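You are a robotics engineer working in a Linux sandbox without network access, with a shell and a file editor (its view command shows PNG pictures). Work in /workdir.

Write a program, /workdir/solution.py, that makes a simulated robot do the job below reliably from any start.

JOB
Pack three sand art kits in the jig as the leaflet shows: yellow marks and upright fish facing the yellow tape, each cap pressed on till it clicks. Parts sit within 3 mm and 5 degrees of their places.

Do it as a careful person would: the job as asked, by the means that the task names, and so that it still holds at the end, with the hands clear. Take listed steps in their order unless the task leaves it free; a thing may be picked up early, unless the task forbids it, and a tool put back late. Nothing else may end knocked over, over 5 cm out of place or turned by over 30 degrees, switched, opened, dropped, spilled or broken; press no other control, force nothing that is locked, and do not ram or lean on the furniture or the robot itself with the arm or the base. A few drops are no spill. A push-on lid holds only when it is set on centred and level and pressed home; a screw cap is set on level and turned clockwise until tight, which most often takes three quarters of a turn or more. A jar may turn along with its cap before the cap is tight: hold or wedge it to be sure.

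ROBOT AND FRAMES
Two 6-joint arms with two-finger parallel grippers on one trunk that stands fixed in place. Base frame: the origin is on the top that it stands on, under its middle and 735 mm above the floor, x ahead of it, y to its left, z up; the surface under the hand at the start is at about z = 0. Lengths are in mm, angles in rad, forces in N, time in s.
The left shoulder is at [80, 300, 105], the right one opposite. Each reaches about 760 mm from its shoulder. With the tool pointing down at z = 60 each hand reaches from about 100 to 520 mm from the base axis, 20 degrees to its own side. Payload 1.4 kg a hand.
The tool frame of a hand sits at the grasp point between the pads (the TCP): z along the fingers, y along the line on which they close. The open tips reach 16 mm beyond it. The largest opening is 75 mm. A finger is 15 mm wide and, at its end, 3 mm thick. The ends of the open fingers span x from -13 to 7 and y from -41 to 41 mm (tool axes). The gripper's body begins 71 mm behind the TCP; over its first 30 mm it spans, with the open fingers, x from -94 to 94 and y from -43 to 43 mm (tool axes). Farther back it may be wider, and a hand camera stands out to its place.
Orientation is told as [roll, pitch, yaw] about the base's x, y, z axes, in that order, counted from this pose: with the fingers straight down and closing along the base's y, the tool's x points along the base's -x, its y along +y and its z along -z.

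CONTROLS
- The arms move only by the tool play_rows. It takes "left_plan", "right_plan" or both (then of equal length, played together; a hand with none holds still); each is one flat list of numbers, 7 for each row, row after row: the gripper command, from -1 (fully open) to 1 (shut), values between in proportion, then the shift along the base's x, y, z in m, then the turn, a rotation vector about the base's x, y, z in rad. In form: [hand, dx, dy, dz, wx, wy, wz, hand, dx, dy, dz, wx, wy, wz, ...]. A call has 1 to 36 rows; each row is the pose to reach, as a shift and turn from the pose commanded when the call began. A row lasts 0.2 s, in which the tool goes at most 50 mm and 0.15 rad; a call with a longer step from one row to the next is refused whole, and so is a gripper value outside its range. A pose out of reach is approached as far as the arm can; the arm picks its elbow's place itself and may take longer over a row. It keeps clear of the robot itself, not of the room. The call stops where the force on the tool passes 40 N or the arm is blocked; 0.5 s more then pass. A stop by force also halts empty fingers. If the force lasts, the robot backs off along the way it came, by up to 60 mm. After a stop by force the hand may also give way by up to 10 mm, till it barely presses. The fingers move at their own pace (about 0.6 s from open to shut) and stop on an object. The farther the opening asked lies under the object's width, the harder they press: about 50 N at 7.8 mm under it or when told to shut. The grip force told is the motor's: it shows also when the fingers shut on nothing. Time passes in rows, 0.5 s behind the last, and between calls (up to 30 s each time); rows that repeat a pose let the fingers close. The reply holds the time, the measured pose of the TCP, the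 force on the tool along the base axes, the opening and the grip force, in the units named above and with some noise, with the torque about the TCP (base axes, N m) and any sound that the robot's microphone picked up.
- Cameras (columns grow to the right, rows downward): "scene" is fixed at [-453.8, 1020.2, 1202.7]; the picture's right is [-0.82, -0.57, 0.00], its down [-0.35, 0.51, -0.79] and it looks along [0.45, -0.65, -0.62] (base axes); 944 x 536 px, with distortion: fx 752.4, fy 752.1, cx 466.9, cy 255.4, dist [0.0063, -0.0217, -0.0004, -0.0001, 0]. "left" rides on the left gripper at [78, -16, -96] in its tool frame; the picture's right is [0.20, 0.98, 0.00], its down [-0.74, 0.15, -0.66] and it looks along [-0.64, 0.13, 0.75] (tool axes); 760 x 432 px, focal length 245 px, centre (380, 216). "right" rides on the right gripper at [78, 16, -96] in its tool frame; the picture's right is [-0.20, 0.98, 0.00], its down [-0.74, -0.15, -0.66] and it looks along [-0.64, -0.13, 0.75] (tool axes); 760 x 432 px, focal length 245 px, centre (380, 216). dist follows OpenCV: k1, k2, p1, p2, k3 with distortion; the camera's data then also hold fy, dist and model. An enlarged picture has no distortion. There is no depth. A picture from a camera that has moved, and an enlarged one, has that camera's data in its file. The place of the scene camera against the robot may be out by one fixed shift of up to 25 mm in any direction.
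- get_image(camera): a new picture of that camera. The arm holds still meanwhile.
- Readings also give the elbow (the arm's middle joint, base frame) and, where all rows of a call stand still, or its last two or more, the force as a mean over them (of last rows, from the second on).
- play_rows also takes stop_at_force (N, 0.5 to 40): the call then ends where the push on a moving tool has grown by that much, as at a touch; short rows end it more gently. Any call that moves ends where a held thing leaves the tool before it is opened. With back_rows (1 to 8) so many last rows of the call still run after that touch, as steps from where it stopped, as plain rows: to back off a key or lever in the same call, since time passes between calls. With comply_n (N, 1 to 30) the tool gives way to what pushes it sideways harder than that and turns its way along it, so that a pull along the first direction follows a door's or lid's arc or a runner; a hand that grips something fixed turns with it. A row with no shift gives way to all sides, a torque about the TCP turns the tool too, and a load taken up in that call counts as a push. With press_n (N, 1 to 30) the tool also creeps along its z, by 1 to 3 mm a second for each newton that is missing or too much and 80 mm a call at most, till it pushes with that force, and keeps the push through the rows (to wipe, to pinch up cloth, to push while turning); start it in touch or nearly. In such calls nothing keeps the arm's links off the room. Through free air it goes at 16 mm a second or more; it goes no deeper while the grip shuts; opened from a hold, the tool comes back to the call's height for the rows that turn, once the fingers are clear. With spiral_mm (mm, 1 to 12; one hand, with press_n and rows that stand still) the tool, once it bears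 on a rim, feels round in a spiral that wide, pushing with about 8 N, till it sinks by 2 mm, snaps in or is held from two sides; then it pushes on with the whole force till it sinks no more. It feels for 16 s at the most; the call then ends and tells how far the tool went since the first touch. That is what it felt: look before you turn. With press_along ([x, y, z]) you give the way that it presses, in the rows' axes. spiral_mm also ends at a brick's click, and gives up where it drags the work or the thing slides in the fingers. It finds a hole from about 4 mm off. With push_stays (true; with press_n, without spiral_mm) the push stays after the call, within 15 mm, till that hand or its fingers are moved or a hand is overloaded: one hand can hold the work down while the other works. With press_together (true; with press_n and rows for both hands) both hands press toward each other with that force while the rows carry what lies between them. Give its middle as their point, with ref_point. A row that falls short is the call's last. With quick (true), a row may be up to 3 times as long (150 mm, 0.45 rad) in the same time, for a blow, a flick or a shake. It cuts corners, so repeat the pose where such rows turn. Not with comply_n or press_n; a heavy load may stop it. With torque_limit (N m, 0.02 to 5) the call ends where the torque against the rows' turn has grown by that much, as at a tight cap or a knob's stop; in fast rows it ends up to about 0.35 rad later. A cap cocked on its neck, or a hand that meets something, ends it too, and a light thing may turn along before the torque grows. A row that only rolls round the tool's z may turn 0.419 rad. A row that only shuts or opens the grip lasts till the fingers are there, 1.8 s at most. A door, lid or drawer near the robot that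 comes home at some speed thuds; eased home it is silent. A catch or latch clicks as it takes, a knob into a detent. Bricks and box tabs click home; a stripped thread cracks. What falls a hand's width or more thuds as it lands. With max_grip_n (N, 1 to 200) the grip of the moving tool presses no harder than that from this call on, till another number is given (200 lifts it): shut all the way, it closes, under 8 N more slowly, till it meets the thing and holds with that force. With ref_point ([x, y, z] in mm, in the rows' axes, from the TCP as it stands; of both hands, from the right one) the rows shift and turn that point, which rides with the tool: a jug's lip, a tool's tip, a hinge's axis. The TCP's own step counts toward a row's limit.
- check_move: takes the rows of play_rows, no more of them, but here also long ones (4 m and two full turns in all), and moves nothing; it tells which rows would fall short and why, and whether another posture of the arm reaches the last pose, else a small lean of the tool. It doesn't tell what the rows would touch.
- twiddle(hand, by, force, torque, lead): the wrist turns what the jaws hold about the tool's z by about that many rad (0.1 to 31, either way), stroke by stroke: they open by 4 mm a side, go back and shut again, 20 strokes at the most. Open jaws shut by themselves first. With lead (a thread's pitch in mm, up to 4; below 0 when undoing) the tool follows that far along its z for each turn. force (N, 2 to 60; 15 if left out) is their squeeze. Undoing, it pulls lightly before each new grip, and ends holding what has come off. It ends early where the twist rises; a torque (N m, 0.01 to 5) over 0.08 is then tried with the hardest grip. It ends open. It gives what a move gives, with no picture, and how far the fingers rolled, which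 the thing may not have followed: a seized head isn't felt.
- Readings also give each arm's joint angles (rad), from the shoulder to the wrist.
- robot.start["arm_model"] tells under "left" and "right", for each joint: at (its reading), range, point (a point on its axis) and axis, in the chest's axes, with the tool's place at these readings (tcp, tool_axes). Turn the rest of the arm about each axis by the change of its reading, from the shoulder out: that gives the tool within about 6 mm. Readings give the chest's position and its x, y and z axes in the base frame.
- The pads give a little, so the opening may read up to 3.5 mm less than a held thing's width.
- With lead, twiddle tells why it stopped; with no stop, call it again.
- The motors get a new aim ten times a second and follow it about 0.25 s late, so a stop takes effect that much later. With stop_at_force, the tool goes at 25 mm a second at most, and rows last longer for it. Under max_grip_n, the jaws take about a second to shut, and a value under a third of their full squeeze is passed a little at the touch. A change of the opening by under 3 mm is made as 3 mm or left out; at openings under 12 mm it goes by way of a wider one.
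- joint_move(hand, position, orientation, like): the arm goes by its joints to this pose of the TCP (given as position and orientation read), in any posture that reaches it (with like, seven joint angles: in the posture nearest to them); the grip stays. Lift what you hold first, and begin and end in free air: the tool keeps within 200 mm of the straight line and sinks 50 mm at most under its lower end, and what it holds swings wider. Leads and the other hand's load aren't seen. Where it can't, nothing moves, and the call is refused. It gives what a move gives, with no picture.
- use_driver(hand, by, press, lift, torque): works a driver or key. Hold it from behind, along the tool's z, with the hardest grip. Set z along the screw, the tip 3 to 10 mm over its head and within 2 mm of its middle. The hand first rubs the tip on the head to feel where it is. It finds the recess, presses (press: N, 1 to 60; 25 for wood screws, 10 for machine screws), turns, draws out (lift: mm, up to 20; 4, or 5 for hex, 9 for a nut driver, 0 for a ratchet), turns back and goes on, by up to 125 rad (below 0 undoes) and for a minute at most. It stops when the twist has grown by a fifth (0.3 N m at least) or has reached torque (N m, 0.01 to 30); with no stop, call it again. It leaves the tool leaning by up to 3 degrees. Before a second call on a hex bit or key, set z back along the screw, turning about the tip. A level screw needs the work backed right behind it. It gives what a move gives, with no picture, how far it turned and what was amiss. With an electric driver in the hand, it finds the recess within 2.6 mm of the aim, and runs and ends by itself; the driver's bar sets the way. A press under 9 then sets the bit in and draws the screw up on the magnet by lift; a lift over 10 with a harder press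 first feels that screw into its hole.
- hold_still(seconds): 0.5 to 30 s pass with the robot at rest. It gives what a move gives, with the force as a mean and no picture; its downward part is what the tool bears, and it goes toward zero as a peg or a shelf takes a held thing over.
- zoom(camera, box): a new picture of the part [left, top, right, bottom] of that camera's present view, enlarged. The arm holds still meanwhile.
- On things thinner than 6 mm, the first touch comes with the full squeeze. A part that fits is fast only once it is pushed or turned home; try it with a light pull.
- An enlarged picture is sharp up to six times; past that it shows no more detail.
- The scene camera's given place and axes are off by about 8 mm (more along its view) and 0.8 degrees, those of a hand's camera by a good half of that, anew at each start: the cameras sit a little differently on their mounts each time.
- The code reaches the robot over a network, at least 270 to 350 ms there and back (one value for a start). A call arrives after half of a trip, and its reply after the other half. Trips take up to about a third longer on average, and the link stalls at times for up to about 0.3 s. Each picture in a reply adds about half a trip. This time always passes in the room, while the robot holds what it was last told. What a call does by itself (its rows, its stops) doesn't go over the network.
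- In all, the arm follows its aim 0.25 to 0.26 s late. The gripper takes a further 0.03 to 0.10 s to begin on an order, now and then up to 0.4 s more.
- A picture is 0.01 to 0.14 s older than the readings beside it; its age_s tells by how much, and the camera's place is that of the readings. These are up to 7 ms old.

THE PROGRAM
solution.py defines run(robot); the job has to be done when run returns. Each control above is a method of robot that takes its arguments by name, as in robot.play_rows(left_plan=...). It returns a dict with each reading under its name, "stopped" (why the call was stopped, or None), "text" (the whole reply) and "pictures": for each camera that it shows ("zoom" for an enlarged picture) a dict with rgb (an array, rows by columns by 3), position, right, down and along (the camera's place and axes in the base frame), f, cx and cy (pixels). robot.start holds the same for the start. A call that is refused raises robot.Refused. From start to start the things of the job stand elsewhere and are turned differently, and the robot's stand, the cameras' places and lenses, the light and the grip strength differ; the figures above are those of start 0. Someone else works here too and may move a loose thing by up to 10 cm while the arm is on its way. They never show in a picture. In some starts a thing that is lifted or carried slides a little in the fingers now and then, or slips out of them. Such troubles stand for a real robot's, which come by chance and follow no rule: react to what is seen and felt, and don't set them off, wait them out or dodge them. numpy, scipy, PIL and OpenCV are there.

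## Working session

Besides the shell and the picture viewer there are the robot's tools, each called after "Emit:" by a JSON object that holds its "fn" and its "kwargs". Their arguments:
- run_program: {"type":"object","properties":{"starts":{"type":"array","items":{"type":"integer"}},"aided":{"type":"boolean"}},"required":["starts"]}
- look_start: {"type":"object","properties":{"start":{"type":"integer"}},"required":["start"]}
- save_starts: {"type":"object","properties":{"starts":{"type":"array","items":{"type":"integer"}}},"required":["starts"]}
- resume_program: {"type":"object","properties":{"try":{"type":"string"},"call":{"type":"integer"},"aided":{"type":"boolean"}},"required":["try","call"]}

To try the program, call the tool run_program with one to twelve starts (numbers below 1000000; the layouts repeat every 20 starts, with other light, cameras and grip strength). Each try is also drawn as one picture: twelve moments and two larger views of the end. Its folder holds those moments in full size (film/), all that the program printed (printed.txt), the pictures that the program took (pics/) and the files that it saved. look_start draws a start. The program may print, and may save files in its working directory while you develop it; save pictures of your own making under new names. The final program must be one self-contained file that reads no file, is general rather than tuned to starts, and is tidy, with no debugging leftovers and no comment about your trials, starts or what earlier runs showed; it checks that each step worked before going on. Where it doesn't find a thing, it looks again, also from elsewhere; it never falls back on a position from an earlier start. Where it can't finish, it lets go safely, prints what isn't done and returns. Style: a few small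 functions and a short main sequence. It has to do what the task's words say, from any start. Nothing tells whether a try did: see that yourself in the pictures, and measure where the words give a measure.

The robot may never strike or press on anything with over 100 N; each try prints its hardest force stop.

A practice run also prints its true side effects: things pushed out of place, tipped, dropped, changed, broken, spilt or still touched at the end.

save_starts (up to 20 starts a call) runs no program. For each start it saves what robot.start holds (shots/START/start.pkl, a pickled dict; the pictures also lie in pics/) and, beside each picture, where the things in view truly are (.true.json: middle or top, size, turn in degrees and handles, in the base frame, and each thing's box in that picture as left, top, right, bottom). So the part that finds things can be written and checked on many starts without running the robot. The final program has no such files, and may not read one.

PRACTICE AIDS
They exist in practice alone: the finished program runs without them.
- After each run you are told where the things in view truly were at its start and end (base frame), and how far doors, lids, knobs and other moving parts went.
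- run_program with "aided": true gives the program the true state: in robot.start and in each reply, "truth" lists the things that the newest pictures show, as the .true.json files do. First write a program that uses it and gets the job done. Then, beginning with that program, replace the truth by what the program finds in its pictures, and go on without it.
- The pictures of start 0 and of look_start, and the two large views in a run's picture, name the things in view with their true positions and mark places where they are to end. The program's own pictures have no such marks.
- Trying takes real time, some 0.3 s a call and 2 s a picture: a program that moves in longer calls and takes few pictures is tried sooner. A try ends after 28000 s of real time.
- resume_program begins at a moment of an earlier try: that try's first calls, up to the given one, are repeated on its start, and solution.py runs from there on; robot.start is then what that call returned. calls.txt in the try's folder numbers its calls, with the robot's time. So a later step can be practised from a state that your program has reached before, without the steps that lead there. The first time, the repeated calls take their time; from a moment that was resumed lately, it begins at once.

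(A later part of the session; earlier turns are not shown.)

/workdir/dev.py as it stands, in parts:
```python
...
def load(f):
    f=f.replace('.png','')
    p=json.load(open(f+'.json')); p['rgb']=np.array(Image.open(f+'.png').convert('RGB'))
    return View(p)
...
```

Emit:
{"fn": "run_program", "kwargs": {"starts": [12,13,14,15,16,17,18,19], "aided": true}}

```text
start 12: the program ran to its end; ended at 1416 s after 759 calls; force stops 0; side effects: none; picture: runs/019_start12/film.png
truly, at the start (base frame, mm): packing jig middle [240.0, 1.0, 20.0], turned -173.0 degrees; clear kit case middle [215.0, 137.0, 65.0], turned -90.0 degrees; fish picture board middle [214.0, -375.0, 71.0], turned -90.0 degrees; carded sand strip middle [215.0, -458.0, 67.0], turned -90.0 degrees; long peeling stick middle [213.0, -508.0, 68.0], turned -90.0 degrees; clear kit case middle [295.0, 137.0, 65.0], turned -90.0 degrees; fish picture board middle [294.0, -375.0, 71.0], turned -90.0 degrees; carded sand strip middle [295.0, -458.0, 67.0], turned -90.0 degrees; long peeling stick middle [294.0, -512.0, 68.0], turned -90.0 degrees; clear kit case middle [375.0, 137.0, 65.0], turned -90.0 degrees; fish picture board middle [377.0, -375.0, 71.0], turned -90.0 degrees; carded sand strip middle [375.0, -458.0, 67.0], turned -90.0 degrees; long peeling stick middle [376.0, -508.0, 68.0], turned -90.0 degrees; red header cap middle [215.0, 255.0, 33.0], turned -90.0 degrees; red header cap middle [295.0, 255.0, 33.0], turned -90.0 degrees; red header cap middle [390.0, 285.0, 21.0], turned -50.0 degrees
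truly, at the end (base frame, mm): packing jig middle [240.0, 1.0, 20.0], turned -173.0 degrees; clear kit case middle [349.0, 14.0, 64.0], turned -173.0 degrees; fish picture board middle [132.0, -18.0, 73.0], turned -173.0 degrees; long peeling stick middle [213.0, 3.0, 70.0], turned -25.0 degrees; clear kit case middle [241.0, 1.0, 64.0], turned -173.0 degrees; fish picture board middle [242.0, -3.0, 73.0], turned -173.0 degrees; carded sand strip middle [370.0, 20.0, 69.0], turned -172.0 degrees; clear kit case middle [130.0, -12.0, 64.0], turned -173.0 degrees; fish picture board middle [350.0, 9.0, 73.0], turned -173.0 degrees; carded sand strip middle [262.0, 8.0, 69.0], turned -172.0 degrees; long peeling stick middle [321.0, 14.0, 70.0], turned -14.0 degrees; red header cap middle [130.0, -12.0, 128.0], turned 7.0 degrees; red header cap middle [349.0, 14.0, 129.0], turned -173.0 degrees; red header cap middle [241.0, 1.0, 129.0], turned 7.0 degrees
cpu 175 calls 759

start 13: the program ran to its end; ended at 1387 s after 748 calls; force stops 0; side effects: none; picture: runs/019_start13/film.png
truly, at the start (base frame, mm): packing jig middle [238.0, -44.0, 20.0], turned 173.0 degrees; clear kit case middle [221.0, 147.0, 65.0], turned -96.0 degrees; fish picture board middle [214.0, -375.0, 71.0], turned -90.0 degrees; carded sand strip middle [215.0, -458.0, 67.0], turned -90.0 degrees; long peeling stick middle [213.0, -509.0, 68.0], turned -90.0 degrees; clear kit case middle [300.0, 139.0, 65.0], turned -96.0 degrees; fish picture board middle [294.0, -375.0, 71.0], turned -90.0 degrees; carded sand strip middle [295.0, -458.0, 67.0], turned -90.0 degrees; long peeling stick middle [294.0, -512.0, 68.0], turned -90.0 degrees; clear kit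 case middle [380.0, 131.0, 65.0], turned -96.0 degrees; fish picture board middle [377.0, -375.0, 71.0], turned -90.0 degrees; carded sand strip middle [375.0, -458.0, 67.0], turned -90.0 degrees; long peeling stick middle [376.0, -508.0, 68.0], turned -90.0 degrees; red header cap middle [233.0, 265.0, 33.0], turned -96.0 degrees; red header cap middle [272.0, 251.0, 21.0], turned -100.0 degrees; red header cap middle [370.0, 270.0, 21.0], turned 96.0 degrees
truly, at the end (base frame, mm): packing jig middle [238.0, -44.0, 20.0], turned 173.0 degrees; clear kit case middle [239.0, -43.0, 64.0], turned 173.0 degrees; fish picture board middle [130.0, -37.0, 73.0], turned 173.0 degrees; carded sand strip middle [151.0, -29.0, 69.0], turned 173.0 degrees; long peeling stick middle [211.0, -36.0, 70.0], turned -38.0 degrees; clear kit case middle [347.0, -58.0, 64.0], turned 173.0 degrees; fish picture board middle [345.0, -63.0, 73.0], turned 173.0 degrees; carded sand strip middle [261.0, -42.0, 69.0], turned 173.0 degrees; long peeling stick middle [321.0, -50.0, 70.0], turned -37.0 degrees; clear kit case middle [129.0, -31.0, 64.0], turned 173.0 degrees; fish picture board middle [237.0, -49.0, 73.0], turned 173.0 degrees; carded sand strip middle [369.0, -57.0, 69.0], turned 173.0 degrees; long peeling stick middle [100.0, -24.0, 70.0], turned 37.0 degrees; red header cap middle [239.0, -43.0, 128.0], turned -7.0 degrees; red header cap middle [129.0, -31.0, 128.0], turned -7.0 degrees; red header cap middle [348.0, -57.0, 129.0], turned 173.0 degrees
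cpu 171 calls 748

start 14: the program ran to its end; ended at 1715 s after 933 calls; force stops 0; side effects: none; picture: runs/019_start14/film.png
truly, at the start (base frame, mm): packing jig middle [318.0, 174.0, 20.0], turned -150.0 degrees; clear kit case middle [265.0, 387.0, 65.0], turned -90.0 degrees; fish picture board middle [264.0, -125.0, 71.0], turned -90.0 degrees; carded sand strip middle [265.0, -208.0, 67.0], turned -90.0 degrees; long peeling stick middle [263.0, -259.0, 68.0], turned -90.0 degrees; clear kit case middle [345.0, 387.0, 65.0], turned -90.0 degrees; fish picture board middle [344.0, -125.0, 71.0], turned -90.0 degrees; carded sand strip middle [345.0, -208.0, 67.0], turned -90.0 degrees; long peeling stick middle [344.0, -262.0, 68.0], turned -90.0 degrees; clear kit case middle [425.0, 387.0, 65.0], turned -90.0 degrees; fish picture board middle [427.0, -125.0, 71.0], turned -90.0 degrees; carded sand strip middle [425.0, -208.0, 67.0], turned -90.0 degrees; long peeling stick middle [426.0, -258.0, 68.0], turned -90.0 degrees; red header cap middle [265.0, 505.0, 33.0], turned -90.0 degrees; red header cap middle [332.0, 515.0, 21.0], turned 82.0 degrees; red header cap middle [444.0, 492.0, 21.0], turned 155.0 degrees
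truly, at the end (base frame, mm): packing jig middle [318.0, 174.0, 20.0], turned -150.0 degrees; clear kit case middle [414.0, 229.0, 64.0], turned -150.0 degrees; fish picture board middle [415.0, 224.0, 73.0], turned -150.0 degrees; carded sand strip middle [338.0, 188.0, 69.0], turned -150.0 degrees; long peeling stick middle [389.0, 216.0, 70.0], turned -111.0 degrees; clear kit case middle [319.0, 174.0, 64.0], turned -150.0 degrees; fish picture board middle [227.0, 117.0, 73.0], turned -150.0 degrees; carded sand strip middle [240.0, 133.0, 69.0], turned -150.0 degrees; long peeling stick middle [295.0, 162.0, 70.0], turned 19.0 degrees; clear kit case middle [223.0, 120.0, 64.0], turned -150.0 degrees; fish picture board middle [321.0, 169.0, 73.0], turned -149.0 degrees; carded sand strip middle [430.0, 243.0, 69.0], turned -150.0 degrees; long peeling stick middle [199.0, 108.0, 70.0], turned 6.0 degrees; red header cap middle [319.0, 174.0, 128.0], turned -150.0 degrees; red header cap middle [223.0, 120.0, 128.0], turned -150.0 degrees; red header cap middle [414.0, 229.0, 128.0], turned 30.0 degrees
cpu 208 calls 933 ['#610 a pose is out of reach', '#660 a stick would not go in']

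start 15: the program ran to its end; ended at 1537 s after 857 calls; force stops 0; side effects: none; picture: runs/019_start15/film.png
truly, at the start (base frame, mm): packing jig middle [251.0, -104.0, 20.0], turned 35.0 degrees; clear kit case middle [211.0, 135.0, 65.0], turned -92.0 degrees; fish picture board middle [214.0, -375.0, 71.0], turned -90.0 degrees; carded sand strip middle [215.0, -458.0, 67.0], turned -90.0 degrees; long peeling stick middle [213.0, -509.0, 68.0], turned -90.0 degrees; clear kit case middle [291.0, 132.0, 65.0], turned -92.0 degrees; fish picture board middle [294.0, -375.0, 71.0], turned -90.0 degrees; carded sand strip middle [295.0, -458.0, 67.0], turned -90.0 degrees; long peeling stick middle [294.0, -512.0, 68.0], turned -90.0 degrees; clear kit case middle [370.0, 130.0, 65.0], turned -92.0 degrees; fish picture board middle [377.0, -375.0, 71.0], turned -90.0 degrees; carded sand strip middle [375.0, -458.0, 67.0], turned -90.0 degrees; long peeling stick middle [376.0, -508.0, 68.0], turned -90.0 degrees; red header cap middle [219.0, 232.0, 21.0], turned 9.0 degrees; red header cap middle [294.0, 250.0, 33.0], turned -92.0 degrees; red header cap middle [403.0, 235.0, 21.0], turned -163.0 degrees
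truly, at the end (base frame, mm): packing jig middle [251.0, -104.0, 20.0], turned 35.0 degrees; clear kit case middle [161.0, -166.0, 64.0], turned 35.0 degrees; fish picture board middle [339.0, -37.0, 73.0], turned 35.0 degrees; clear kit case middle [251.0, -104.0, 64.0], turned 35.0 degrees; fish picture board middle [159.0, -161.0, 73.0], turned 35.0 degrees; clear kit case middle [342.0, -41.0, 64.0], turned 35.0 degrees; fish picture board middle [247.0, -101.0, 73.0], turned 35.0 degrees; red header cap middle [251.0, -104.0, 128.0], turned 35.0 degrees; red header cap middle [161.0, -166.0, 128.0], turned -145.0 degrees; red header cap middle [342.0, -41.0, 128.0], turned -145.0 degrees
cpu 184 calls 857

start 16: the program ran to its end; ended at 1382 s after 760 calls; force stops 0; side effects: none; picture: runs/019_start16/film.png
truly, at the start (base frame, mm): packing jig middle [245.0, -53.0, 20.0], turned 12.0 degrees; clear kit case middle [224.0, 136.0, 65.0], turned -95.0 degrees; fish picture board middle [214.0, -375.0, 71.0], turned -90.0 degrees; carded sand strip middle [215.0, -458.0, 67.0], turned -90.0 degrees; long peeling stick middle [213.0, -509.0, 68.0], turned -90.0 degrees; clear kit case middle [304.0, 129.0, 65.0], turned -95.0 degrees; fish picture board middle [294.0, -375.0, 71.0], turned -90.0 degrees; carded sand strip middle [295.0, -458.0, 67.0], turned -90.0 degrees; long peeling stick middle [294.0, -512.0, 68.0], turned -90.0 degrees; clear kit case middle [383.0, 123.0, 65.0], turned -95.0 degrees; fish picture board middle [377.0, -375.0, 71.0], turned -90.0 degrees; carded sand strip middle [375.0, -458.0, 67.0], turned -90.0 degrees; long peeling stick middle [376.0, -508.0, 68.0], turned -90.0 degrees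; red header cap middle [243.0, 286.0, 21.0], turned 78.0 degrees; red header cap middle [311.0, 283.0, 21.0], turned -92.0 degrees; red header cap middle [410.0, 270.0, 21.0], turned 88.0 degrees
truly, at the end (base frame, mm): packing jig middle [245.0, -53.0, 20.0], turned 12.0 degrees; clear kit case middle [138.0, -76.0, 64.0], turned 12.0 degrees; fish picture board middle [353.0, -24.0, 73.0], turned 12.0 degrees; clear kit case middle [245.0, -53.0, 64.0], turned 12.0 degrees; fish picture board middle [138.0, -72.0, 73.0], turned 12.0 degrees; clear kit case middle [353.0, -30.0, 64.0], turned 12.0 degrees; fish picture board middle [243.0, -48.0, 73.0], turned 12.0 degrees; red header cap middle [353.0, -30.0, 128.0], turned -167.0 degrees; red header cap middle [245.0, -53.0, 128.0], turned 12.0 degrees; red header cap middle [138.0, -76.0, 128.0], turned 12.0 degrees
cpu 168 calls 760

start 17: the program ran to its end; ended at 1386 s after 728 calls; force stops 0; side effects: none; picture: runs/019_start17/film.png
truly, at the start (base frame, mm): packing jig middle [238.0, -22.0, 20.0], turned -10.0 degrees; clear kit case middle [225.0, 137.0, 65.0], turned -88.0 degrees; fish picture board middle [214.0, -375.0, 71.0], turned -90.0 degrees; carded sand strip middle [215.0, -458.0, 67.0], turned -90.0 degrees; long peeling stick middle [213.0, -509.0, 68.0], turned -90.0 degrees; clear kit case middle [305.0, 140.0, 65.0], turned -88.0 degrees; fish picture board middle [294.0, -375.0, 71.0], turned -90.0 degrees; carded sand strip middle [295.0, -458.0, 67.0], turned -90.0 degrees; long peeling stick middle [294.0, -512.0, 68.0], turned -90.0 degrees; clear kit case middle [385.0, 143.0, 65.0], turned -88.0 degrees; fish picture board middle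 [377.0, -375.0, 71.0], turned -90.0 degrees; carded sand strip middle [375.0, -458.0, 67.0], turned -90.0 degrees; long peeling stick middle [376.0, -508.0, 68.0], turned -90.0 degrees; red header cap middle [220.0, 255.0, 33.0], turned -88.0 degrees; red header cap middle [300.0, 258.0, 33.0], turned -88.0 degrees; red header cap middle [418.0, 317.0, 21.0], turned 141.0 degrees
truly, at the end (base frame, mm): packing jig middle [238.0, -22.0, 20.0], turned -10.0 degrees; clear kit case middle [130.0, -3.0, 64.0], turned -10.0 degrees; fish picture board middle [349.0, -37.0, 73.0], turned -10.0 degrees; clear kit case middle [238.0, -23.0, 64.0], turned -10.0 degrees; fish picture board middle [239.0, -18.0, 73.0], turned -10.0 degrees; clear kit case middle [346.0, -42.0, 64.0], turned -10.0 degrees; fish picture board middle [131.0, 2.0, 73.0], turned -10.0 degrees; red header cap middle [238.0, -23.0, 128.0], turned -10.0 degrees; red header cap middle [130.0, -3.0, 128.0], turned -10.0 degrees; red header cap middle [346.0, -42.0, 129.0], turned 170.0 degrees
cpu 175 calls 728

start 18: the program ran to its end; ended at 2111 s after 723 calls; force stops 0; side effects: none; picture: runs/019_start18/film.png
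truly, at the start (base frame, mm): packing jig middle [238.0, -103.0, 20.0], turned 11.0 degrees; clear kit case middle [215.0, 137.0, 65.0], turned -90.0 degrees; fish picture board middle [214.0, -375.0, 71.0], turned -90.0 degrees; carded sand strip middle [215.0, -458.0, 67.0], turned -90.0 degrees; long peeling stick middle [213.0, -509.0, 68.0], turned -90.0 degrees; clear kit case middle [295.0, 137.0, 65.0], turned -90.0 degrees; fish picture board middle [294.0, -375.0, 71.0], turned -90.0 degrees; carded sand strip middle [295.0, -458.0, 67.0], turned -90.0 degrees; long peeling stick middle [294.0, -512.0, 68.0], turned -90.0 degrees; clear kit case middle [375.0, 137.0, 65.0], turned -90.0 degrees; fish picture board middle [377.0, -375.0, 71.0], turned -90.0 degrees; carded sand strip middle [375.0, -458.0, 67.0], turned -90.0 degrees; long peeling stick middle [376.0, -508.0, 68.0], turned -90.0 degrees; red header cap middle [218.0, 295.0, 21.0], turned 105.0 degrees; red header cap middle [295.0, 255.0, 33.0], turned -90.0 degrees; red header cap middle [389.0, 262.0, 21.0], turned -89.0 degrees
truly, at the end (base frame, mm): packing jig middle [238.0, -103.0, 20.0], turned 11.0 degrees; clear kit case middle [231.0, -213.0, 54.0], turned -7.0 degrees; fish picture board middle [214.0, -375.0, 71.0], turned -90.0 degrees; carded sand strip middle [215.0, -458.0, 67.0], turned -90.0 degrees; long peeling stick middle [213.0, -509.0, 68.0], turned -90.0 degrees; clear kit case middle [346.0, -82.0, 64.0], turned 11.0 degrees; fish picture board middle [294.0, -375.0, 71.0], turned -90.0 degrees; carded sand strip middle [295.0, -458.0, 67.0], turned -90.0 degrees; long peeling stick middle [294.0, -512.0, 68.0], turned -90.0 degrees; clear kit case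 middle [239.0, -103.0, 64.0], turned 11.0 degrees; fish picture board middle [377.0, -375.0, 71.0], turned -90.0 degrees; carded sand strip middle [375.0, -458.0, 67.0], turned -90.0 degrees; long peeling stick middle [376.0, -508.0, 68.0], turned -90.0 degrees; red header cap middle [218.0, 295.0, 21.0], turned 105.0 degrees; red header cap middle [295.0, 255.0, 33.0], turned -90.0 degrees; red header cap middle [389.0, 262.0, 21.0], turned -90.0 degrees
Gave up: a case would not go in.  Not packed: 1 x case, 3 x board, 3 x strip, 3 x stick, 3 x cap.
cpu 438 calls 723 ['#192 a part slipped out of the fingers', '#223 no case can be brought to its place', '#236 no case can be brought to its place', '#252 no case can be brought to its place', '#307 no case can be brought to its place', '#346 a case has slid in the fingers', '#377 the fingers missed a case', '#412 the fingers missed a case', '#479 the fingers missed a case', '#511 the fingers missed a case', '#542 the fingers missed a case', '#624 a case would not go in', '#716 a case would not go in']

start 19: the program ran to its end; ended at 1402 s after 743 calls; force stops 0; side effects: none; picture: runs/019_start19/film.png
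truly, at the start (base frame, mm): packing jig middle [251.0, -25.0, 20.0], turned 172.0 degrees; clear kit case middle [214.0, 146.0, 65.0], turned -91.0 degrees; fish picture board middle [214.0, -375.0, 71.0], turned -90.0 degrees; carded sand strip middle [215.0, -458.0, 67.0], turned -90.0 degrees; long peeling stick middle [213.0, -509.0, 68.0], turned -90.0 degrees; clear kit case middle [294.0, 145.0, 65.0], turned -91.0 degrees; fish picture board middle [294.0, -375.0, 71.0], turned -90.0 degrees; carded sand strip middle [295.0, -458.0, 67.0], turned -90.0 degrees; long peeling stick middle [294.0, -512.0, 68.0], turned -90.0 degrees; clear kit case middle [374.0, 143.0, 65.0], turned -91.0 degrees; fish picture board middle [377.0, -375.0, 71.0], turned -90.0 degrees; carded sand strip middle [375.0, -458.0, 67.0], turned -90.0 degrees; long peeling stick middle [376.0, -508.0, 68.0], turned -90.0 degrees; red header cap middle [216.0, 264.0, 33.0], turned -91.0 degrees; red header cap middle [312.0, 283.0, 21.0], turned -90.0 degrees; red header cap middle [376.0, 261.0, 33.0], turned -91.0 degrees
truly, at the end (base frame, mm): packing jig middle [251.0, -25.0, 20.0], turned 172.0 degrees; clear kit case middle [360.0, -39.0, 64.0], turned 172.0 degrees; fish picture board middle [143.0, -16.0, 73.0], turned 172.0 degrees; carded sand strip middle [164.0, -9.0, 69.0], turned 172.0 degrees; long peeling stick middle [334.0, -32.0, 70.0], turned 6.0 degrees; clear kit case middle [142.0, -11.0, 64.0], turned 172.0 degrees; fish picture board middle [251.0, -29.0, 73.0], turned 172.0 degrees; carded sand strip middle [274.0, -25.0, 69.0], turned 172.0 degrees; long peeling stick middle [115.0, -4.0, 70.0], turned 81.0 degrees; clear kit case middle [252.0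, -24.0, 64.0], turned 172.0 degrees; fish picture board middle [358.0, -44.0, 73.0], turned 172.0 degrees; carded sand strip middle [384.0, -41.0, 69.0], turned 174.0 degrees; long peeling stick middle [226.0, -19.0, 70.0], turned -19.0 degrees; red header cap middle [361.0, -39.0, 129.0], turned 172.0 degrees; red header cap middle [142.0, -11.0, 128.0], turned 172.0 degrees; red header cap middle [252.0, -24.0, 128.0], turned 173.0 degrees
cpu 176 calls 743
```

```bash
cd /workdir && export OMP_NUM_THREADS=1 OPENBLAS_NUM_THREADS=1 && cat tr.py && python - <<'EOF'
import pickle
L=pickle.load(open('/workdir/runs/019_start15/log.pkl','rb'))
T=[l for l in L if l[0]=='truth']
print(len(T));print(T[-30][2][:2])
EOF
```

```text
"""truth of things at calls: python tr.py RUN pattern call..."""
import sys,glob,pickle,numpy as np
d=glob.glob(f'/workdir/runs/{sys.argv[1]}*')[0];L=pickle.load(open(d+'/log.pkl','rb'))
T={l[1]:l[2] for l in L if l[0]=='truth'}
for n in sys.argv[3:]:
    print('#'+n,end=' ')
    for t in T.get(int(n),[]):
        if any(p in t['name'] for p in sys.argv[2].split(',')): print('|',{k:v for k,v in t.items() if k in('name','centre','yaw','tilt')}.values().__repr__()[12:-1],end=' ')
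    print()
857
[{'name': 'packing jig', 'centre': [251.0, -104.0, 20.0], 'size': [335.0, 80.0, 40.0], 'yaw': 35.0, 'tilt': 0, 'foot_top_z': [0.0, 40.0]}, {'name': 'clear kit case', 'centre': [161.0, -166.0, 64.0], 'size': [98.0, 23.0, 108.0], 'yaw': 35.0, 'tilt': 0, 'foot_top_z': [10.0, 118.0]}]
```

View /workdir/runs/019_start18/film.png

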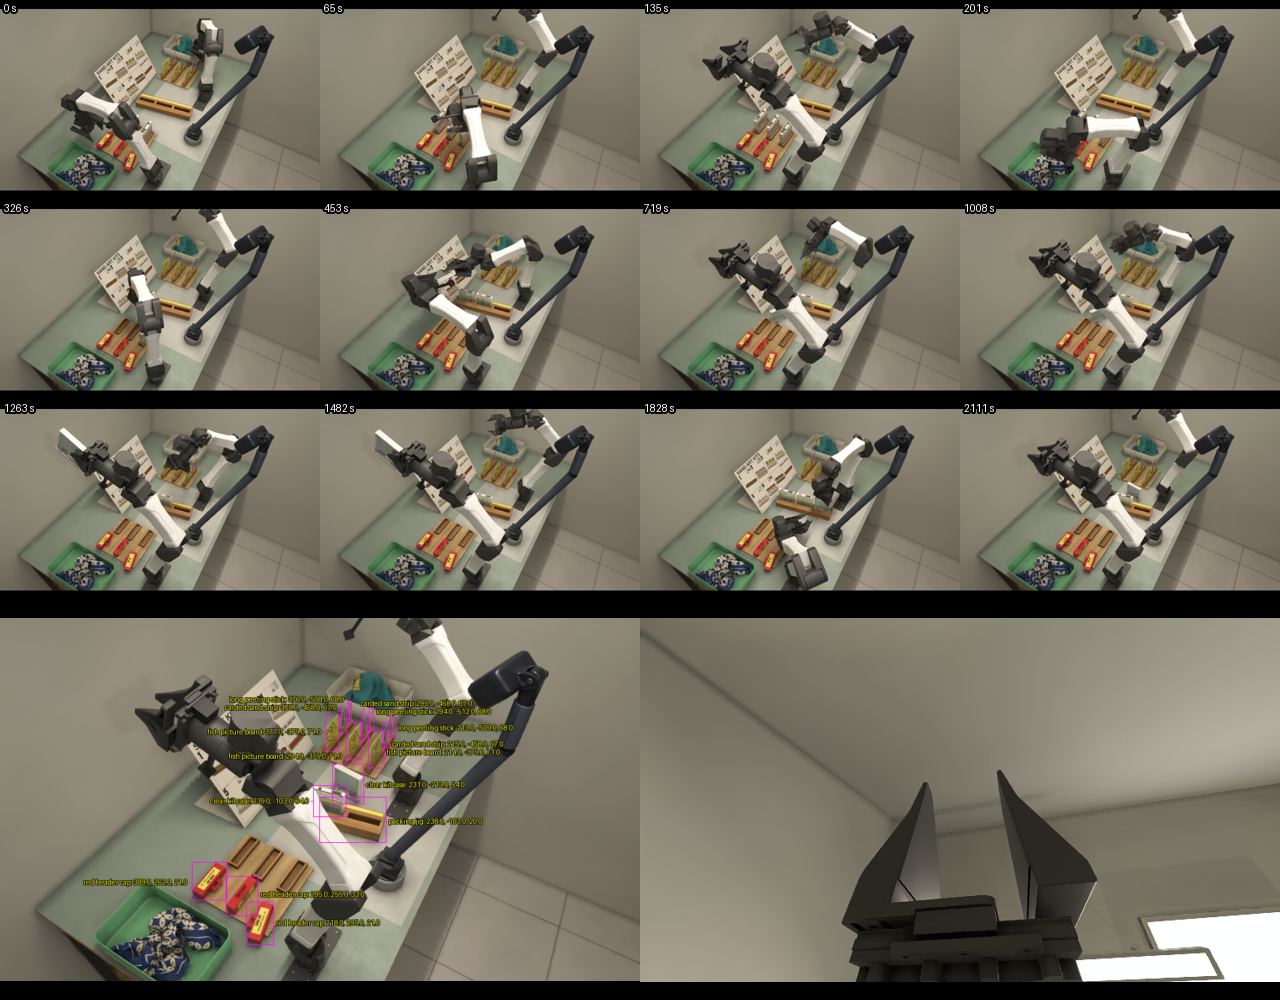

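```bash
cd /workdir && export OMP_NUM_THREADS=1 OPENBLAS_NUM_THREADS=1 && cat > fin.py <<'EOF'
"""last truth of each seat in the jig frame"""
import sys,glob,pickle,numpy as np
S={'case':(0,0,64),'board':(0,5.6,73),'strip':(-22,-2.7,69),'stick':(28,-2.7,70),'cap':(0,0,128)}
for d in sorted(sum([glob.glob(f'/workdir/runs/{a}*') for a in sys.argv[1:]],[])):
    T=[l for l in pickle.load(open(d+'/log.pkl','rb')) if l[0]=='truth'];J=None;last={}
    for _,n,ts in T:
        for t in ts:
            if 'jig' in t['name']: J=t
        for t in ts:
            k=[k for k in S if t['name'].endswith(k)]
            if not k or not J: continue
            a=np.radians(J['yaw']);p=np.array(t['centre'])-(*J['centre'][:2],0);p[:2]=np.array([[np.cos(a),np.sin(a)],[-np.sin(a),np.cos(a)]])@p[:2]
            i=int(round(p[0]/110));e=p-S[k[0]]-(110*i,0,0)
            if abs(i)<2 and abs(e[:2]).max()<15 and abs(e[2])<100:
                y=(t['yaw']-J['yaw']+180)%360-180
                if k[0]=='cap': y=(y+90)%180-90
                last[k[0],i]=(abs(e).max(),0 if k[0]=='stick' else y,t['tilt'],n)
    print(d[14:],len(last),'worst mm %.1f deg %.0f'%(max(v[0] for v in last.values()),max(max(abs(v[1]),v[2]) for v in last.values())),[(k,np.round(v)) for k,v in last.items() if v[0]>2.9 or abs(v[1])>4 or v[2]>4])
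EOF
python fin.py 019; grep -n "^>>\|^!!\|find.*CASE" runs/019_start18/log.txt | cut -c1-170 | sed -n 1,90p
```

```text
019_start12 15 worst mm 2.6 deg 1 []
019_start13 15 worst mm 2.1 deg 0 []
019_start14 15 worst mm 2.7 deg 1 []
019_start15 15 worst mm 3.0 deg 2 [(('strip', -1), array([  3.,   0.,   0., 857.]))]
019_start16 15 worst mm 2.6 deg 2 []
019_start17 15 worst mm 2.6 deg 0 []
019_start18 3 worst mm 48.0 deg 179 [(('case', -1), array([ 48.,   0., 179., 718.]))]
019_start19 15 worst mm 2.4 deg 2 []
1:>> survey 
4:>> locate    
80:>> locate    
101:>> take  left case CASE[297. 137.  11.] 91 
124:>> put left case 91
174:>> take  left case CASE[377. 136.  11.] 65 
199:>> put left case 65
248:>> take  right case CASE[217. 138.  11.] 97 
271:>> hand_over  right left 128
278:>> take  left case CASE[456.  93. 418.] 128 
296:>> hand_over  left right 31
305:>> take  right case CASE[405. 122. 348.] 31 
324:>> put right case 31
328:!! SETBACK a part slipped out of the fingers
329:>> take_stock  case
350:>> locate    
352:    find scene CASE True [(0.52, 692), (0.46, 688), (0.45, 690), (0.44, 682)] [120.3  -64.43   5.  ] 9.1 [0. 0. 1.]
360:    find right CASE False [(0.41, 719), (0.4, 715), (0.32, 714), (0.32, 710)] [120.3  -64.43   5.  ] 9.1 [0. 0. 1.]
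368:    find left CASE True [(0.29, 731), (0.23, 741), (0.22, 742), (0.22, 740)] [285.37 213.48  54.  ] -59.7 [ 1.  0. -0.]
375:    find left CASE False [(0.39, 766), (0.36, 765), (0.36, 763), (0.31, 769)] [285.37 213.48  54.  ] -59.7 [ 1.  0. -0.]
380:    find left CASE True [(0.54, 785), (0.52, 776), (0.51, 786), (0.5, 789)] [574.85  53.72  54.  ] -148.9 [ 1.  0. -0.]
387:    find left CASE True [(0.71, 806), (0.69, 808), (0.58, 807), (0.57, 809)] [542.35  55.67  53.55] -120.2 [-1.    0.06  0.03]
388:!! SETBACK no case can be brought to its place
389:>> take_stock  case
417:    find left CASE True [(0.58, 897), (0.58, 893), (0.56, 900), (0.55, 908)] [441.77 -84.91  54.61] 78.9 [ 0.98 -0.04 -0.18]
418:!! SETBACK no case can be brought to its place
419:>> take_stock  case
449:    find right CASE True [(0.6, 1005), (0.6, 998), (0.59, 1006), (0.57, 1004)] [449.17 -84.42  57.02] 133.1 [ 0.88  0.36 -0.32]
450:!! SETBACK no case can be brought to its place
451:>> take_stock  case
453:>> locate    
550:    find right CASE True [(0.54, 1289), (0.54, 1288), (0.54, 1287), (0.54, 1284)] [448.36 -90.57  55.87] 128.8 [ 0.84  0.38 -0.38]
551:!! SETBACK no case can be brought to its place
552:>> take_stock  case
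583:    find right CASE True [(0.74, 1392), (0.67, 1387), (0.67, 1386), (0.66, 1391)] [301.12  -1.5   53.6 ] 34.3 [ 0.99 -0.05 -0.09]
586:>> take  left case CASE[301.  -2.  54.] 135 
606:>> hand_over  left right 93
615:!! SETBACK a case has slid in the fingers
616:>> take_stock  case
640:>> hand_over  left right 92
650:>> take  right case CASE[423.  -2. 259.] 92 
668:!! SETBACK the fingers missed a case
669:>> take_stock  case
696:>> hand_over  left right 19
706:>> take  right case CASE[442. -27. 213.] 19 
727:!! SETBACK the fingers missed a case
728:>> take_stock  case
731:>> locate    
820:>> hand_over  left right 80
831:>> take  right case CASE[397.  97. 260.] 80 
850:!! SETBACK the fingers missed a case
851:>> take_stock  case
876:>> hand_over  left right 106
885:>> take  right case CASE[351.  69. 238.] 106 
905:!! SETBACK the fingers missed a case
906:>> take_stock  case
930:>> hand_over  left right 91
939:>> take  right case CASE[331.  82. 210.] 91 
959:!! SETBACK the fingers missed a case
960:>> take_stock  case
985:>> hand_over  left right 5
995:>> take  right case CASE[446. -48. 244.] 5 
1015:>> put right case 5
1120:!! SETBACK a case would not go in
1121:>> take_stock  case
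1125:>> locate    
1209:>> put right case 5
1310:!! SETBACK a case would not go in
1313:>> set_down  right
```

```bash
cd /workdir && export OMP_NUM_THREADS=1 OPENBLAS_NUM_THREADS=1 && sed -n 305,388p runs/019_start18/log.txt | grep -v "fingers merit\|JIG merit\|RACK merit\|TRAY merit" | cut -c1-180; python tr.py 019_start18 case 188 190 191 192 196 205 207 222 300 306 320
```

```text
>> take  right case CASE[405. 122. 348.] 31 
#177 t=432 right rows=1 d=[0. 0. 0.] p=[369.7 -75.7 480.3] f=[-0.6 -0.7 -1.7] gap=47.0 {'max_grip_n': 200} 
#178 t=437 right rows=20 d=[  37.05   45.02 -116.62] p=[407.7 -31.5 362.4] f=[2.8 1.  2.1] gap=47.0  
#179 t=442 right rows=20 d=[-40.25   0.44 -29.51] p=[367.1 -30.6 333. ] f=[ 1.  -0.2  0.6] gap=47.0  
#180 get_image {'camera': 'right'}
#181 zoom {'camera': 'right', 'box': [197, 35, 546, 234]}
    fit[582] CASE merit 0.71 n 300 sh 0.98 step [-0.99  0.24 -0.68  0.16  0.41  0.26] sd [2.32 0.87 1.85 0.55 0.62 0.66]
#182 t=444 right rows=2 d=[ 4.08 24.32  8.71] p=[368.6  -6.7 340.4] f=[ 0.6 -1.8 -2.2] gap=47.0  
#183 zoom {'camera': 'right', 'box': [176, 27, 567, 250]}
    fit[586] CASE merit 0.65 n 300 sh 0.98 step [-0.47  1.09  0.1   0.13  0.1  -0.06] sd [0.92 0.89 0.76 0.31 0.32 0.31]
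#184 t=446 right rows=3 d=[ 7.27 34.47  6.82] p=[376.1  27.2 348. ] f=[-0.3  0.2  1.1] gap=47.0  
#185 zoom {'camera': 'right', 'box': [150, 37, 597, 291]}
    fit[590] CASE merit 0.64 n 300 sh 0.97 step [ 0.54 -1.57 -0.55 -0.18 -0.01  0.17] sd [0.99 0.97 0.84 0.33 0.34 0.33]
#186 t=448 right rows=1 d=[0.56 6.62 1.43] p=[376.9  33.8 349.5] f=[ 0.9  0.  -0.9] gap=47.0  
#187 t=449 right rows=1 d=[0.29 3.99 0.68] p=[376.9  38.4 350.1] f=[-0.3 -0.9 -2.4] gap=47.0  
#188 t=452 right rows=1 d=[0. 0. 0.] p=[377.3  38.8 350.6] f=[ 0.  -0.1  0.1] gap=21.6 {'max_grip_n': 40} 
#189 t=453 left rows=1 d=[0. 0. 0.] p=[391.1 102.8 351.1] f=[ 0.8 -0.9  0.4] gap=43.4 {'max_grip_n': 200} 
#190 t=455 left rows=6 d=[-37.84  65.55  24.05] p=[353.9 169.3 377.1] f=[-0.4 -1.5 -1.4] gap=43.4  
>> put right case 31
#191 t=460 left rows=18 d=[  6.55 134.58 246.68] p=[356.9 304.4 623.5] f=[-1.1  0.1 -2.8] gap=43.4  
#192 t=464 right rows=15 d=[-132.06  -14.5  -158.1 ] p=[280.2  42.8 210.8] f=[ 1.   0.4 -0.7] gap=0.0  {'stopped': 'stopped in row 13 (right hand): the held thing left the tool; th
   TEXT heard: thud | stopped in row 13 (right hand): the held thing left the tool; the commanded pose is now the measured one
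!! SETBACK a part slipped out of the fingers
>> take_stock  case
#193 t=468 right rows=15 d=[  77.33 -341.62  421.5 ] p=[ 361.  -295.   630.7] f=[ 1.1 -0.7 -2. ] gap=0.0  
#194 t=473 right rows=20 d=[-130.95  160.35 -395.96] p=[ 230.2 -139.6  237. ] f=[2.1 0.2 2. ] gap=0.0  
#195 get_image {'camera': 'right'}
    find right JIG True [(0.88, 625), (0.88, 624), (0.88, 623), (0.88, 613)] [ 237.16 -101.54    0.  ] 10.2 [0. 0. 1.]
#196 t=481 right rows=15 d=[  29.43 -287.31    2.56] p=[ 257.9 -423.1  239.3] f=[ 0.4  0.7 -0.5] gap=0.0  
#197 get_image {'camera': 'right'}
    find right RACK True [(0.59, 647), (0.59, 646), (0.59, 645), (0.57, 644)] [ 290.62 -425.07    0.  ] -90.5 [0. 0. 1.]
#198 t=489 right rows=13 d=[102.73  40.78 169.47] p=[ 358.1 -385.4  406.3] f=[-1.1 -0.7 -1.1] gap=0.0  
#199 t=492 right rows=12 d=[ -2.44  83.52 223.23] p=[ 357.2 -304.   630.5] f=[-1.2 -0.2 -3.6] gap=0.0  
#200 t=496 left rows=14 d=[   1.82  -22.55 -270.87] p=[361.6 280.5 354.3] f=[ 1.2 -0.1  2.3] gap=43.4  
#201 t=500 left rows=14 d=[ -88.05  -30.91 -139.01] p=[271.1 253.1 214.4] f=[ 0.3  0.3 -0.2] gap=43.4  
#202 get_image {'camera': 'left'}
    find left TRAY True [(0.78, 667), (0.77, 674), (0.77, 673), (0.77, 672)] [297.15 195.71   0.  ] -90.4 [0. 0. 1.]
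>> locate    
#203 zoom {'camera': 'scene', 'box': [77, 169, 723, 536]}
    find scene CASE True [(0.52, 692), (0.46, 688), (0.45, 690), (0.44, 682)] [120.3  -64.43   5.  ] 9.1 [0. 0. 1.]
#204 t=520 left rows=14 d=[ 92.67  32.12 145.08] p=[359.8 283.5 355.4] f=[ 0.3 -0.2 -0.6] gap=43.4  
#205 t=523 left rows=13 d=[ -3.33  18.88 264.18] p=[362.9 303.  616.8] f=[-0.7 -0.7 -2.7] gap=43.4  
#206 t=528 right rows=17 d=[ -31.42  116.51 -179.51] p=[ 324.7 -185.2  454.9] f=[ 1.1 -0.7  2.8] gap=0.0  
#207 t=532 right rows=17 d=[-130.25   62.71 -149.23] p=[ 196.3 -122.5  304.2] f=[-0.2  1.3  1.4] gap=0.0  
#208 get_image {'camera': 'right'}
#209 zoom {'camera': 'right', 'box': [72, 52, 680, 398]}
    find right CASE False [(0.41, 719), (0.4, 715), (0.32, 714), (0.32, 710)] [120.3  -64.43   5.  ] 9.1 [0. 0. 1.]
#210 t=542 right rows=16 d=[127.48 -59.62 146.57] p=[ 320.  -180.7  448.6] f=[0.  0.3 2. ] gap=0.0  
#211 t=546 right rows=16 d=[  34.4  -116.61  181.24] p=[ 355.2 -297.7  626.2] f=[-1.   1.  -1.4] gap=0.0  
#212 t=550 left rows=14 d=[  -6.08  -15.93 -273.92] p=[355.1 284.8 351.5] f=[ 1.5 -0.7  2.8] gap=43.4  
#213 t=553 left rows=13 d=[ -90.29  -32.6  -128.48] p=[264.4 253.1 223.3] f=[ 1.2 -0.4  1.6] gap=43.4  
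#214 get_image {'camera': 'left'}
    find left CASE True [(0.29, 731), (0.23, 741), (0.22, 742), (0.22, 740)] [285.37 213.48  54.  ] -59.7 [ 1.  0. -0.]
#215 t=566 left rows=12 d=[-41.68 -48.75 -22.18] p=[220.6 205.3 198.5] f=[-0.5  0.7 -0.2] gap=43.4  
#216 t=569 left rows=12 d=[-40.6  -30.94   1.37] p=[181.  175.  197.9] f=[0.  0.8 0.2] gap=43.4  
#217 get_image {'camera': 'left'}
#218 zoom {'camera': 'left', 'box': [0, 0, 522, 297]}
    find left CASE False [(0.39, 766), (0.36, 765), (0.36, 763), (0.31, 769)] [285.37 213.48  54.  ] -59.7 [ 1.  0. -0.]
#219 t=578 left rows=13 d=[115.82 -85.96  34.69] p=[294.8  88.4 231.9] f=[-0.4  0.3 -1.4] gap=43.4  
#220 get_image {'camera': 'left'}
    find left CASE True [(0.54, 785), (0.52, 776), (0.51, 786), (0.5, 789)] [574.85  53.72  54.  ] -148.9 [ 1.  0. -0.]
#221 t=591 left rows=5 d=[166.65  15.69   0.4 ] p=[463.2 103.2 235.8] f=[-4.7  0.6 -3.3] gap=43.4  
#222 get_image {'camera': 'left'}
#223 zoom {'camera': 'left', 'box': [175, 0, 760, 333]}
    find left CASE True [(0.71, 806), (0.69, 808), (0.58, 807), (0.57, 809)] [542.35  55.67  53.55] -120.2 [-1.    0.06  0.03]
!! SETBACK no case can be brought to its place
#188 | ['clear kit case', [389.0, 70.0, 344.0], 169.0, 97] | ['clear kit case', [346.0, -83.0, 64.0], 11.0, 0] | ['clear kit case', [239.0, -103.0, 64.0], 11.0, 0] 
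#190 | ['clear kit case', [389.0, 70.0, 344.0], 169.0, 97] | ['clear kit case', [346.0, -83.0, 64.0], 11.0, 0] | ['clear kit case', [239.0, -103.0, 64.0], 11.0, 0] 
#191 | ['clear kit case', [389.0, 70.0, 344.0], 169.0, 97] | ['clear kit case', [346.0, -83.0, 64.0], 11.0, 0] | ['clear kit case', [239.0, -103.0, 64.0], 11.0, 0] 
#192 | ['clear kit case', [323.0, 42.0, 53.0], -90.0, 95] | ['clear kit case', [346.0, -82.0, 64.0], 11.0, 0] | ['clear kit case', [239.0, -103.0, 64.0], 11.0, 0] 
#196 | ['clear kit case', [323.0, 42.0, 53.0], -90.0, 95] | ['clear kit case', [346.0, -82.0, 64.0], 11.0, 0] | ['clear kit case', [239.0, -103.0, 64.0], 11.0, 0] 
#205 | ['clear kit case', [323.0, 42.0, 53.0], -90.0, 95] | ['clear kit case', [346.0, -82.0, 64.0], 11.0, 0] | ['clear kit case', [239.0, -103.0, 64.0], 11.0, 0] 
#207 | ['clear kit case', [323.0, 42.0, 53.0], -90.0, 95] | ['clear kit case', [346.0, -82.0, 64.0], 11.0, 0] | ['clear kit case', [239.0, -103.0, 64.0], 11.0, 0] 
#222 | ['clear kit case', [323.0, 42.0, 53.0], -90.0, 95] | ['clear kit case', [346.0, -82.0, 64.0], 11.0, 0] | ['clear kit case', [239.0, -103.0, 64.0], 11.0, 0] 
#300 | ['clear kit case', [323.0, 42.0, 53.0], -90.0, 95] | ['clear kit case', [346.0, -82.0, 64.0], 11.0, 0] | ['clear kit case', [239.0, -103.0, 64.0], 11.0, 0] 
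#306 | ['clear kit case', [323.0, 42.0, 53.0], -90.0, 95] | ['clear kit case', [346.0, -82.0, 64.0], 11.0, 0] | ['clear kit case', [239.0, -103.0, 64.0], 11.0, 0] 
#320 | ['clear kit case', [323.0, 42.0, 53.0], -90.0, 95] | ['clear kit case', [346.0, -82.0, 64.0], 11.0, 0] | ['clear kit case', [239.0, -103.0, 64.0], 11.0, 0] 
```

```bash
cd /workdir && export OMP_NUM_THREADS=1 OPENBLAS_NUM_THREADS=1 && f=runs/019_start14/log.txt; n=$(grep -n "SETBACK a pose" $f | cut -d: -f1); sed -n "$((n-32)),$((n+1))p" $f | grep -v "fingers merit\|RACK merit\|TRAY merit" | cut -c1-165; n=$(grep -n "SETBACK a stick would" $f | cut -d: -f1); sed -n "$((n-75)),$((n+1))p" $f | grep "lag\|poke\|STICK\|put"| cut -c1-165; for s in 12 13 14 15 16 17 19; do echo $s $(grep -c poke runs/019_start$s/log.txt) $(grep -c ">> press" runs/019_start$s/log.txt) $(grep -c ">> hand_over" runs/019_start$s/log.txt) $(grep -c ">> locate" runs/019_start$s/log.txt); done
```

```text
      lag 19 [] [-0.6679550891799837] lead [-0.46 -0.47 -0.25]
#589 t=1053 right rows=3 d=[ -0.39   0.9  -11.21] p=[303.  156.3 157. ] f=[1.9 4.8 2.7] gap=3.4  
      lag 31 [] [3.9498613745329005] lead [-0.85 -0.56 -4.17]
#590 t=1054 right rows=3 d=[-0.28  0.14 -8.71] p=[303.5 156.4 142.3] f=[-0.8 -2.1 -1.5] gap=3.4  
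      lag 35.81229329992905 [] [-5.992277102673719] lead [-1.64 -0.52  1.82]
#591 t=1056 right rows=1 d=[ 1.64  0.52 -1.82] p=[303.8 156.5 142.1] f=[-1.7 -5.2 -1.3] gap=3.4  
#592 t=1057 right rows=1 d=[0. 0. 0.] p=[301.3 161.2 143.1] f=[-0.8 -0.4 -1.5] gap=34.4 {'max_grip_n': 200} 
#593 t=1058 right rows=1 d=[ 0.02 -0.17 10.03] p=[301.6 156.7 151.7] f=[-2.9 -5.7 -3.2] gap=34.4  
#594 zoom {'camera': 'left', 'box': [346, 131, 536, 239]}
    fit[1489] STICK merit 0.18 n 118 sh 0.70 step [-0.16 -0.43 -0.29  1.29  0.27  0.01] sd [0.77 0.8  0.93 1.03 0.63 0.63]
    fit[1490] STICK merit 0.16 n 106 sh 0.57 step [ -0.27  -0.14 -13.62   0.01   0.08   0.02] sd [ 0.69  0.73 15.01  0.38  0.35  0.35]
#595 t=1064 right rows=19 d=[  61.4  -455.1   462.32] p=[ 365.1 -298.3  613.9] f=[-0.5  0.9 -0.1] gap=34.4  
>> take  left stick STICK[ 275. -268.   12.] 24 
#596 t=1065 left rows=1 d=[0. 0. 0.] p=[254.2 253.  231.3] f=[-0.1  0.8  0.5] gap=33.8 {'max_grip_n': 200} 
#597 t=1068 left rows=13 d=[  86.83 -117.22  -54.98] p=[338.  138.1 175.8] f=[-1.3 -0.4 -1.7] gap=33.8  
#598 t=1072 left rows=13 d=[ -83.04 -354.99  -59.08] p=[ 260.1 -214.9  115.5] f=[-2.2  3.8 -2.7] gap=33.8  
#599 get_image {'camera': 'left'}
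#600 zoom {'camera': 'left', 'box': [217, 77, 525, 252]}
    fit[1502] STICK merit 0.84 n 300 sh 0.83 step [ 0.63 -0.07  0.17 -2.78  3.81  0.08] sd [1.28 1.13 0.68 3.01 3.01 0.31]
#601 t=1074 left rows=3 d=[  5.49 -28.16  -8.87] p=[ 265.5 -246.   109.6] f=[-1.9  5.7 -2.7] gap=33.8  
#602 zoom {'camera': 'left', 'box': [205, 64, 556, 264]}
    fit[1506] STICK merit 0.75 n 300 sh 0.83 step [ 1.55 -2.5  -0.36 -0.57  1.02 -0.1 ] sd [1.72 1.4  1.11 0.78 1.94 0.51]
#603 t=1076 left rows=3 d=[  2.74 -19.06 -27.13] p=[ 269.6 -265.2   83.9] f=[ 1.1 -3.3  1.5] gap=33.8  
#604 zoom {'camera': 'left', 'box': [176, 83, 576, 311]}
    fit[1510] STICK merit 0.66 n 300 sh 0.83 step [ 0.2   0.68  0.07 -0.27 -0.19  0.13] sd [1.7  1.09 0.91 0.65 1.59 0.54]
#605 t=1078 left rows=1 d=[ 0.5  -3.58 -6.4 ] p=[ 268.6 -268.9   75.4] f=[-2.6  5.7 -1.5] gap=33.8  
#606 t=1079 left rows=1 d=[ 2.08 -2.37 -1.05] p=[ 269.4 -272.5   76.1] f=[ 2.  -4.8  1.3] gap=33.8  
#607 t=1082 left rows=1 d=[0. 0. 0.] p=[ 269.2 -272.7   73.6] f=[ 1.5 -2.2  1.1] gap=3.0 {'max_grip_n': 40} 
#608 t=1083 left rows=2 d=[ 0.   -0.01  4.01] p=[ 269.1 -272.5   78.2] f=[-1.2  4.9 -1.5] gap=3.0  
#609 t=1084 left rows=2 d=[ 0.12 -0.22  6.38] p=[ 269.4 -272.4   86.4] f=[-1.   2.2 -1.1] gap=3.0  
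#610 t=1085 left rows=2 d=[-0.15 -0.34  5.15] p=[ 269.4 -272.    90.4] f=[-0.2  2.7 -0.7] gap=3.0  
!! SETBACK a pose is out of reach
>> take_stock  stick
    fit[1615] STICK merit 0.05 n 123 sh 0.76 step [ 1.53  0.65 -0.24  0.32 -0.66 -0.04] sd [1.34 1.03 1.25 0.66 0.83 0.63]
    fit[1616] STICK merit 0.52 n 109 sh 0.67 step [-5.23 -0.07  4.14  0.02 -1.48  0.  ] sd [9.48 0.79 6.17 0.33 7.   0.29]
    fit[1621] STICK merit 0.51 n 150 sh 0.65 step [ 0.06 -0.84 -1.93  0.13 -1.71 -0.01] sd [1.16 1.13 1.55 0.7  0.97 0.7 ]
    fit[1622] STICK merit 0.48 n 147 sh 0.62 step [-1.    0.17 -3.62  0.   -0.04 -0.03] sd [9.06 0.91 6.28 0.38 7.01 0.36]
    fit[1625] STICK merit 0.87 n 237 sh 0.49 step [ 1.39 -1.43  1.48 -1.45 -1.37 -0.13] sd [0.88 0.73 1.19 0.62 0.73 0.64]
      poke [0. 0. 0. 0. 0. 0.] tilt 0.0
    fit[1630] STICK merit 0.85 n 128 sh 0.49 step [ 0.02  0.18 -0.03 -0.04  0.13 -0.07] sd [0.77 0.76 0.86 0.36 0.48 0.69]
    fit[1633] STICK merit 0.82 n 240 sh 0.50 step [ 0.18 -0.05  0.04 -0.14 -0.1  -0.15] sd [0.42 0.21 0.38 0.19 0.39 0.62]
      lag -4 [] [8.317746141718779] lead [ -1.76  10.25 -14.  ]
      poke [ 0.39 -0.99  0.    0.    0.   -0.01] tilt 0.0
    fit[1644] STICK merit 0.55 n 135 sh 0.55 step [ 0.03 -0.4  -0.34  0.07 -0.22 -0.03] sd [0.96 0.97 0.99 0.4  0.47 0.71]
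    fit[1645] STICK merit 0.56 n 133 sh 0.49 step [-0.26  0.05 -0.96  0.01 -0.49 -0.02] sd [8.93 1.01 6.38 0.43 7.01 0.46]
    fit[1648] STICK merit 0.84 n 232 sh 0.50 step [ 0.08  0.05 -0.04 -0.02  0.02 -0.14] sd [0.35 0.16 0.3  0.15 0.34 0.61]
      lag -4 [] [0.7711883020704272] lead [ 1.98 -1.64 -0.52]
      lag 0 [] [0.9689738986922193] lead [ 1.68 -1.49 -1.49]
      lag 9 [] [9.71352688451441] lead [  0.47   2.27 -11.29]
      poke [ 0.06  0.25  0.   -0.   -0.    0.01] tilt 0.0
    fit[1663] STICK merit 0.79 n 133 sh 0.50 step [ 0.18  0.05 -0.12 -0.06  0.06 -0.08] sd [1.02 1.02 1.02 0.4  0.47 0.72]
    fit[1666] STICK merit 0.85 n 239 sh 0.50 step [ 0.09  0.01 -0.06 -0.05 -0.01 -0.12] sd [0.32 0.14 0.28 0.13 0.3  0.6 ]
      lag -4 [] [8.837038863805143] lead [ -4.42   6.45 -14.87]
      poke [-0.6  -0.11 -0.   -0.    0.   -0.  ] tilt 0.0
    fit[1677] STICK merit 0.56 n 128 sh 0.52 step [-0.16 -0.07 -0.    0.1  -0.16 -0.01] sd [0.96 0.97 0.96 0.39 0.44 0.7 ]
    fit[1678] STICK merit 0.56 n 131 sh 0.50 step [-0.2   0.08 -0.17  0.02 -0.34 -0.03] sd [8.93 1.02 6.37 0.44 7.01 0.47]
    fit[1681] STICK merit 0.83 n 232 sh 0.50 step [ 0.06  0.03 -0.03 -0.01  0.02 -0.11] sd [0.29 0.12 0.24 0.11 0.28 0.59]
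      lag -4 [] [0.5923689094628641] lead [ 0.14 -2.11 -0.87]
      lag 0 [] [0.9910745847978606] lead [-1.   -1.63 -1.87]
      lag 9 [] [9.860576208341108] lead [ -3.25   1.36 -11.79]
12 15 3 3 2
13 15 3 2 2
14 19 3 9 2
15 16 3 8 2
16 15 3 3 2
17 15 3 1 2
19 16 3 1 2
```

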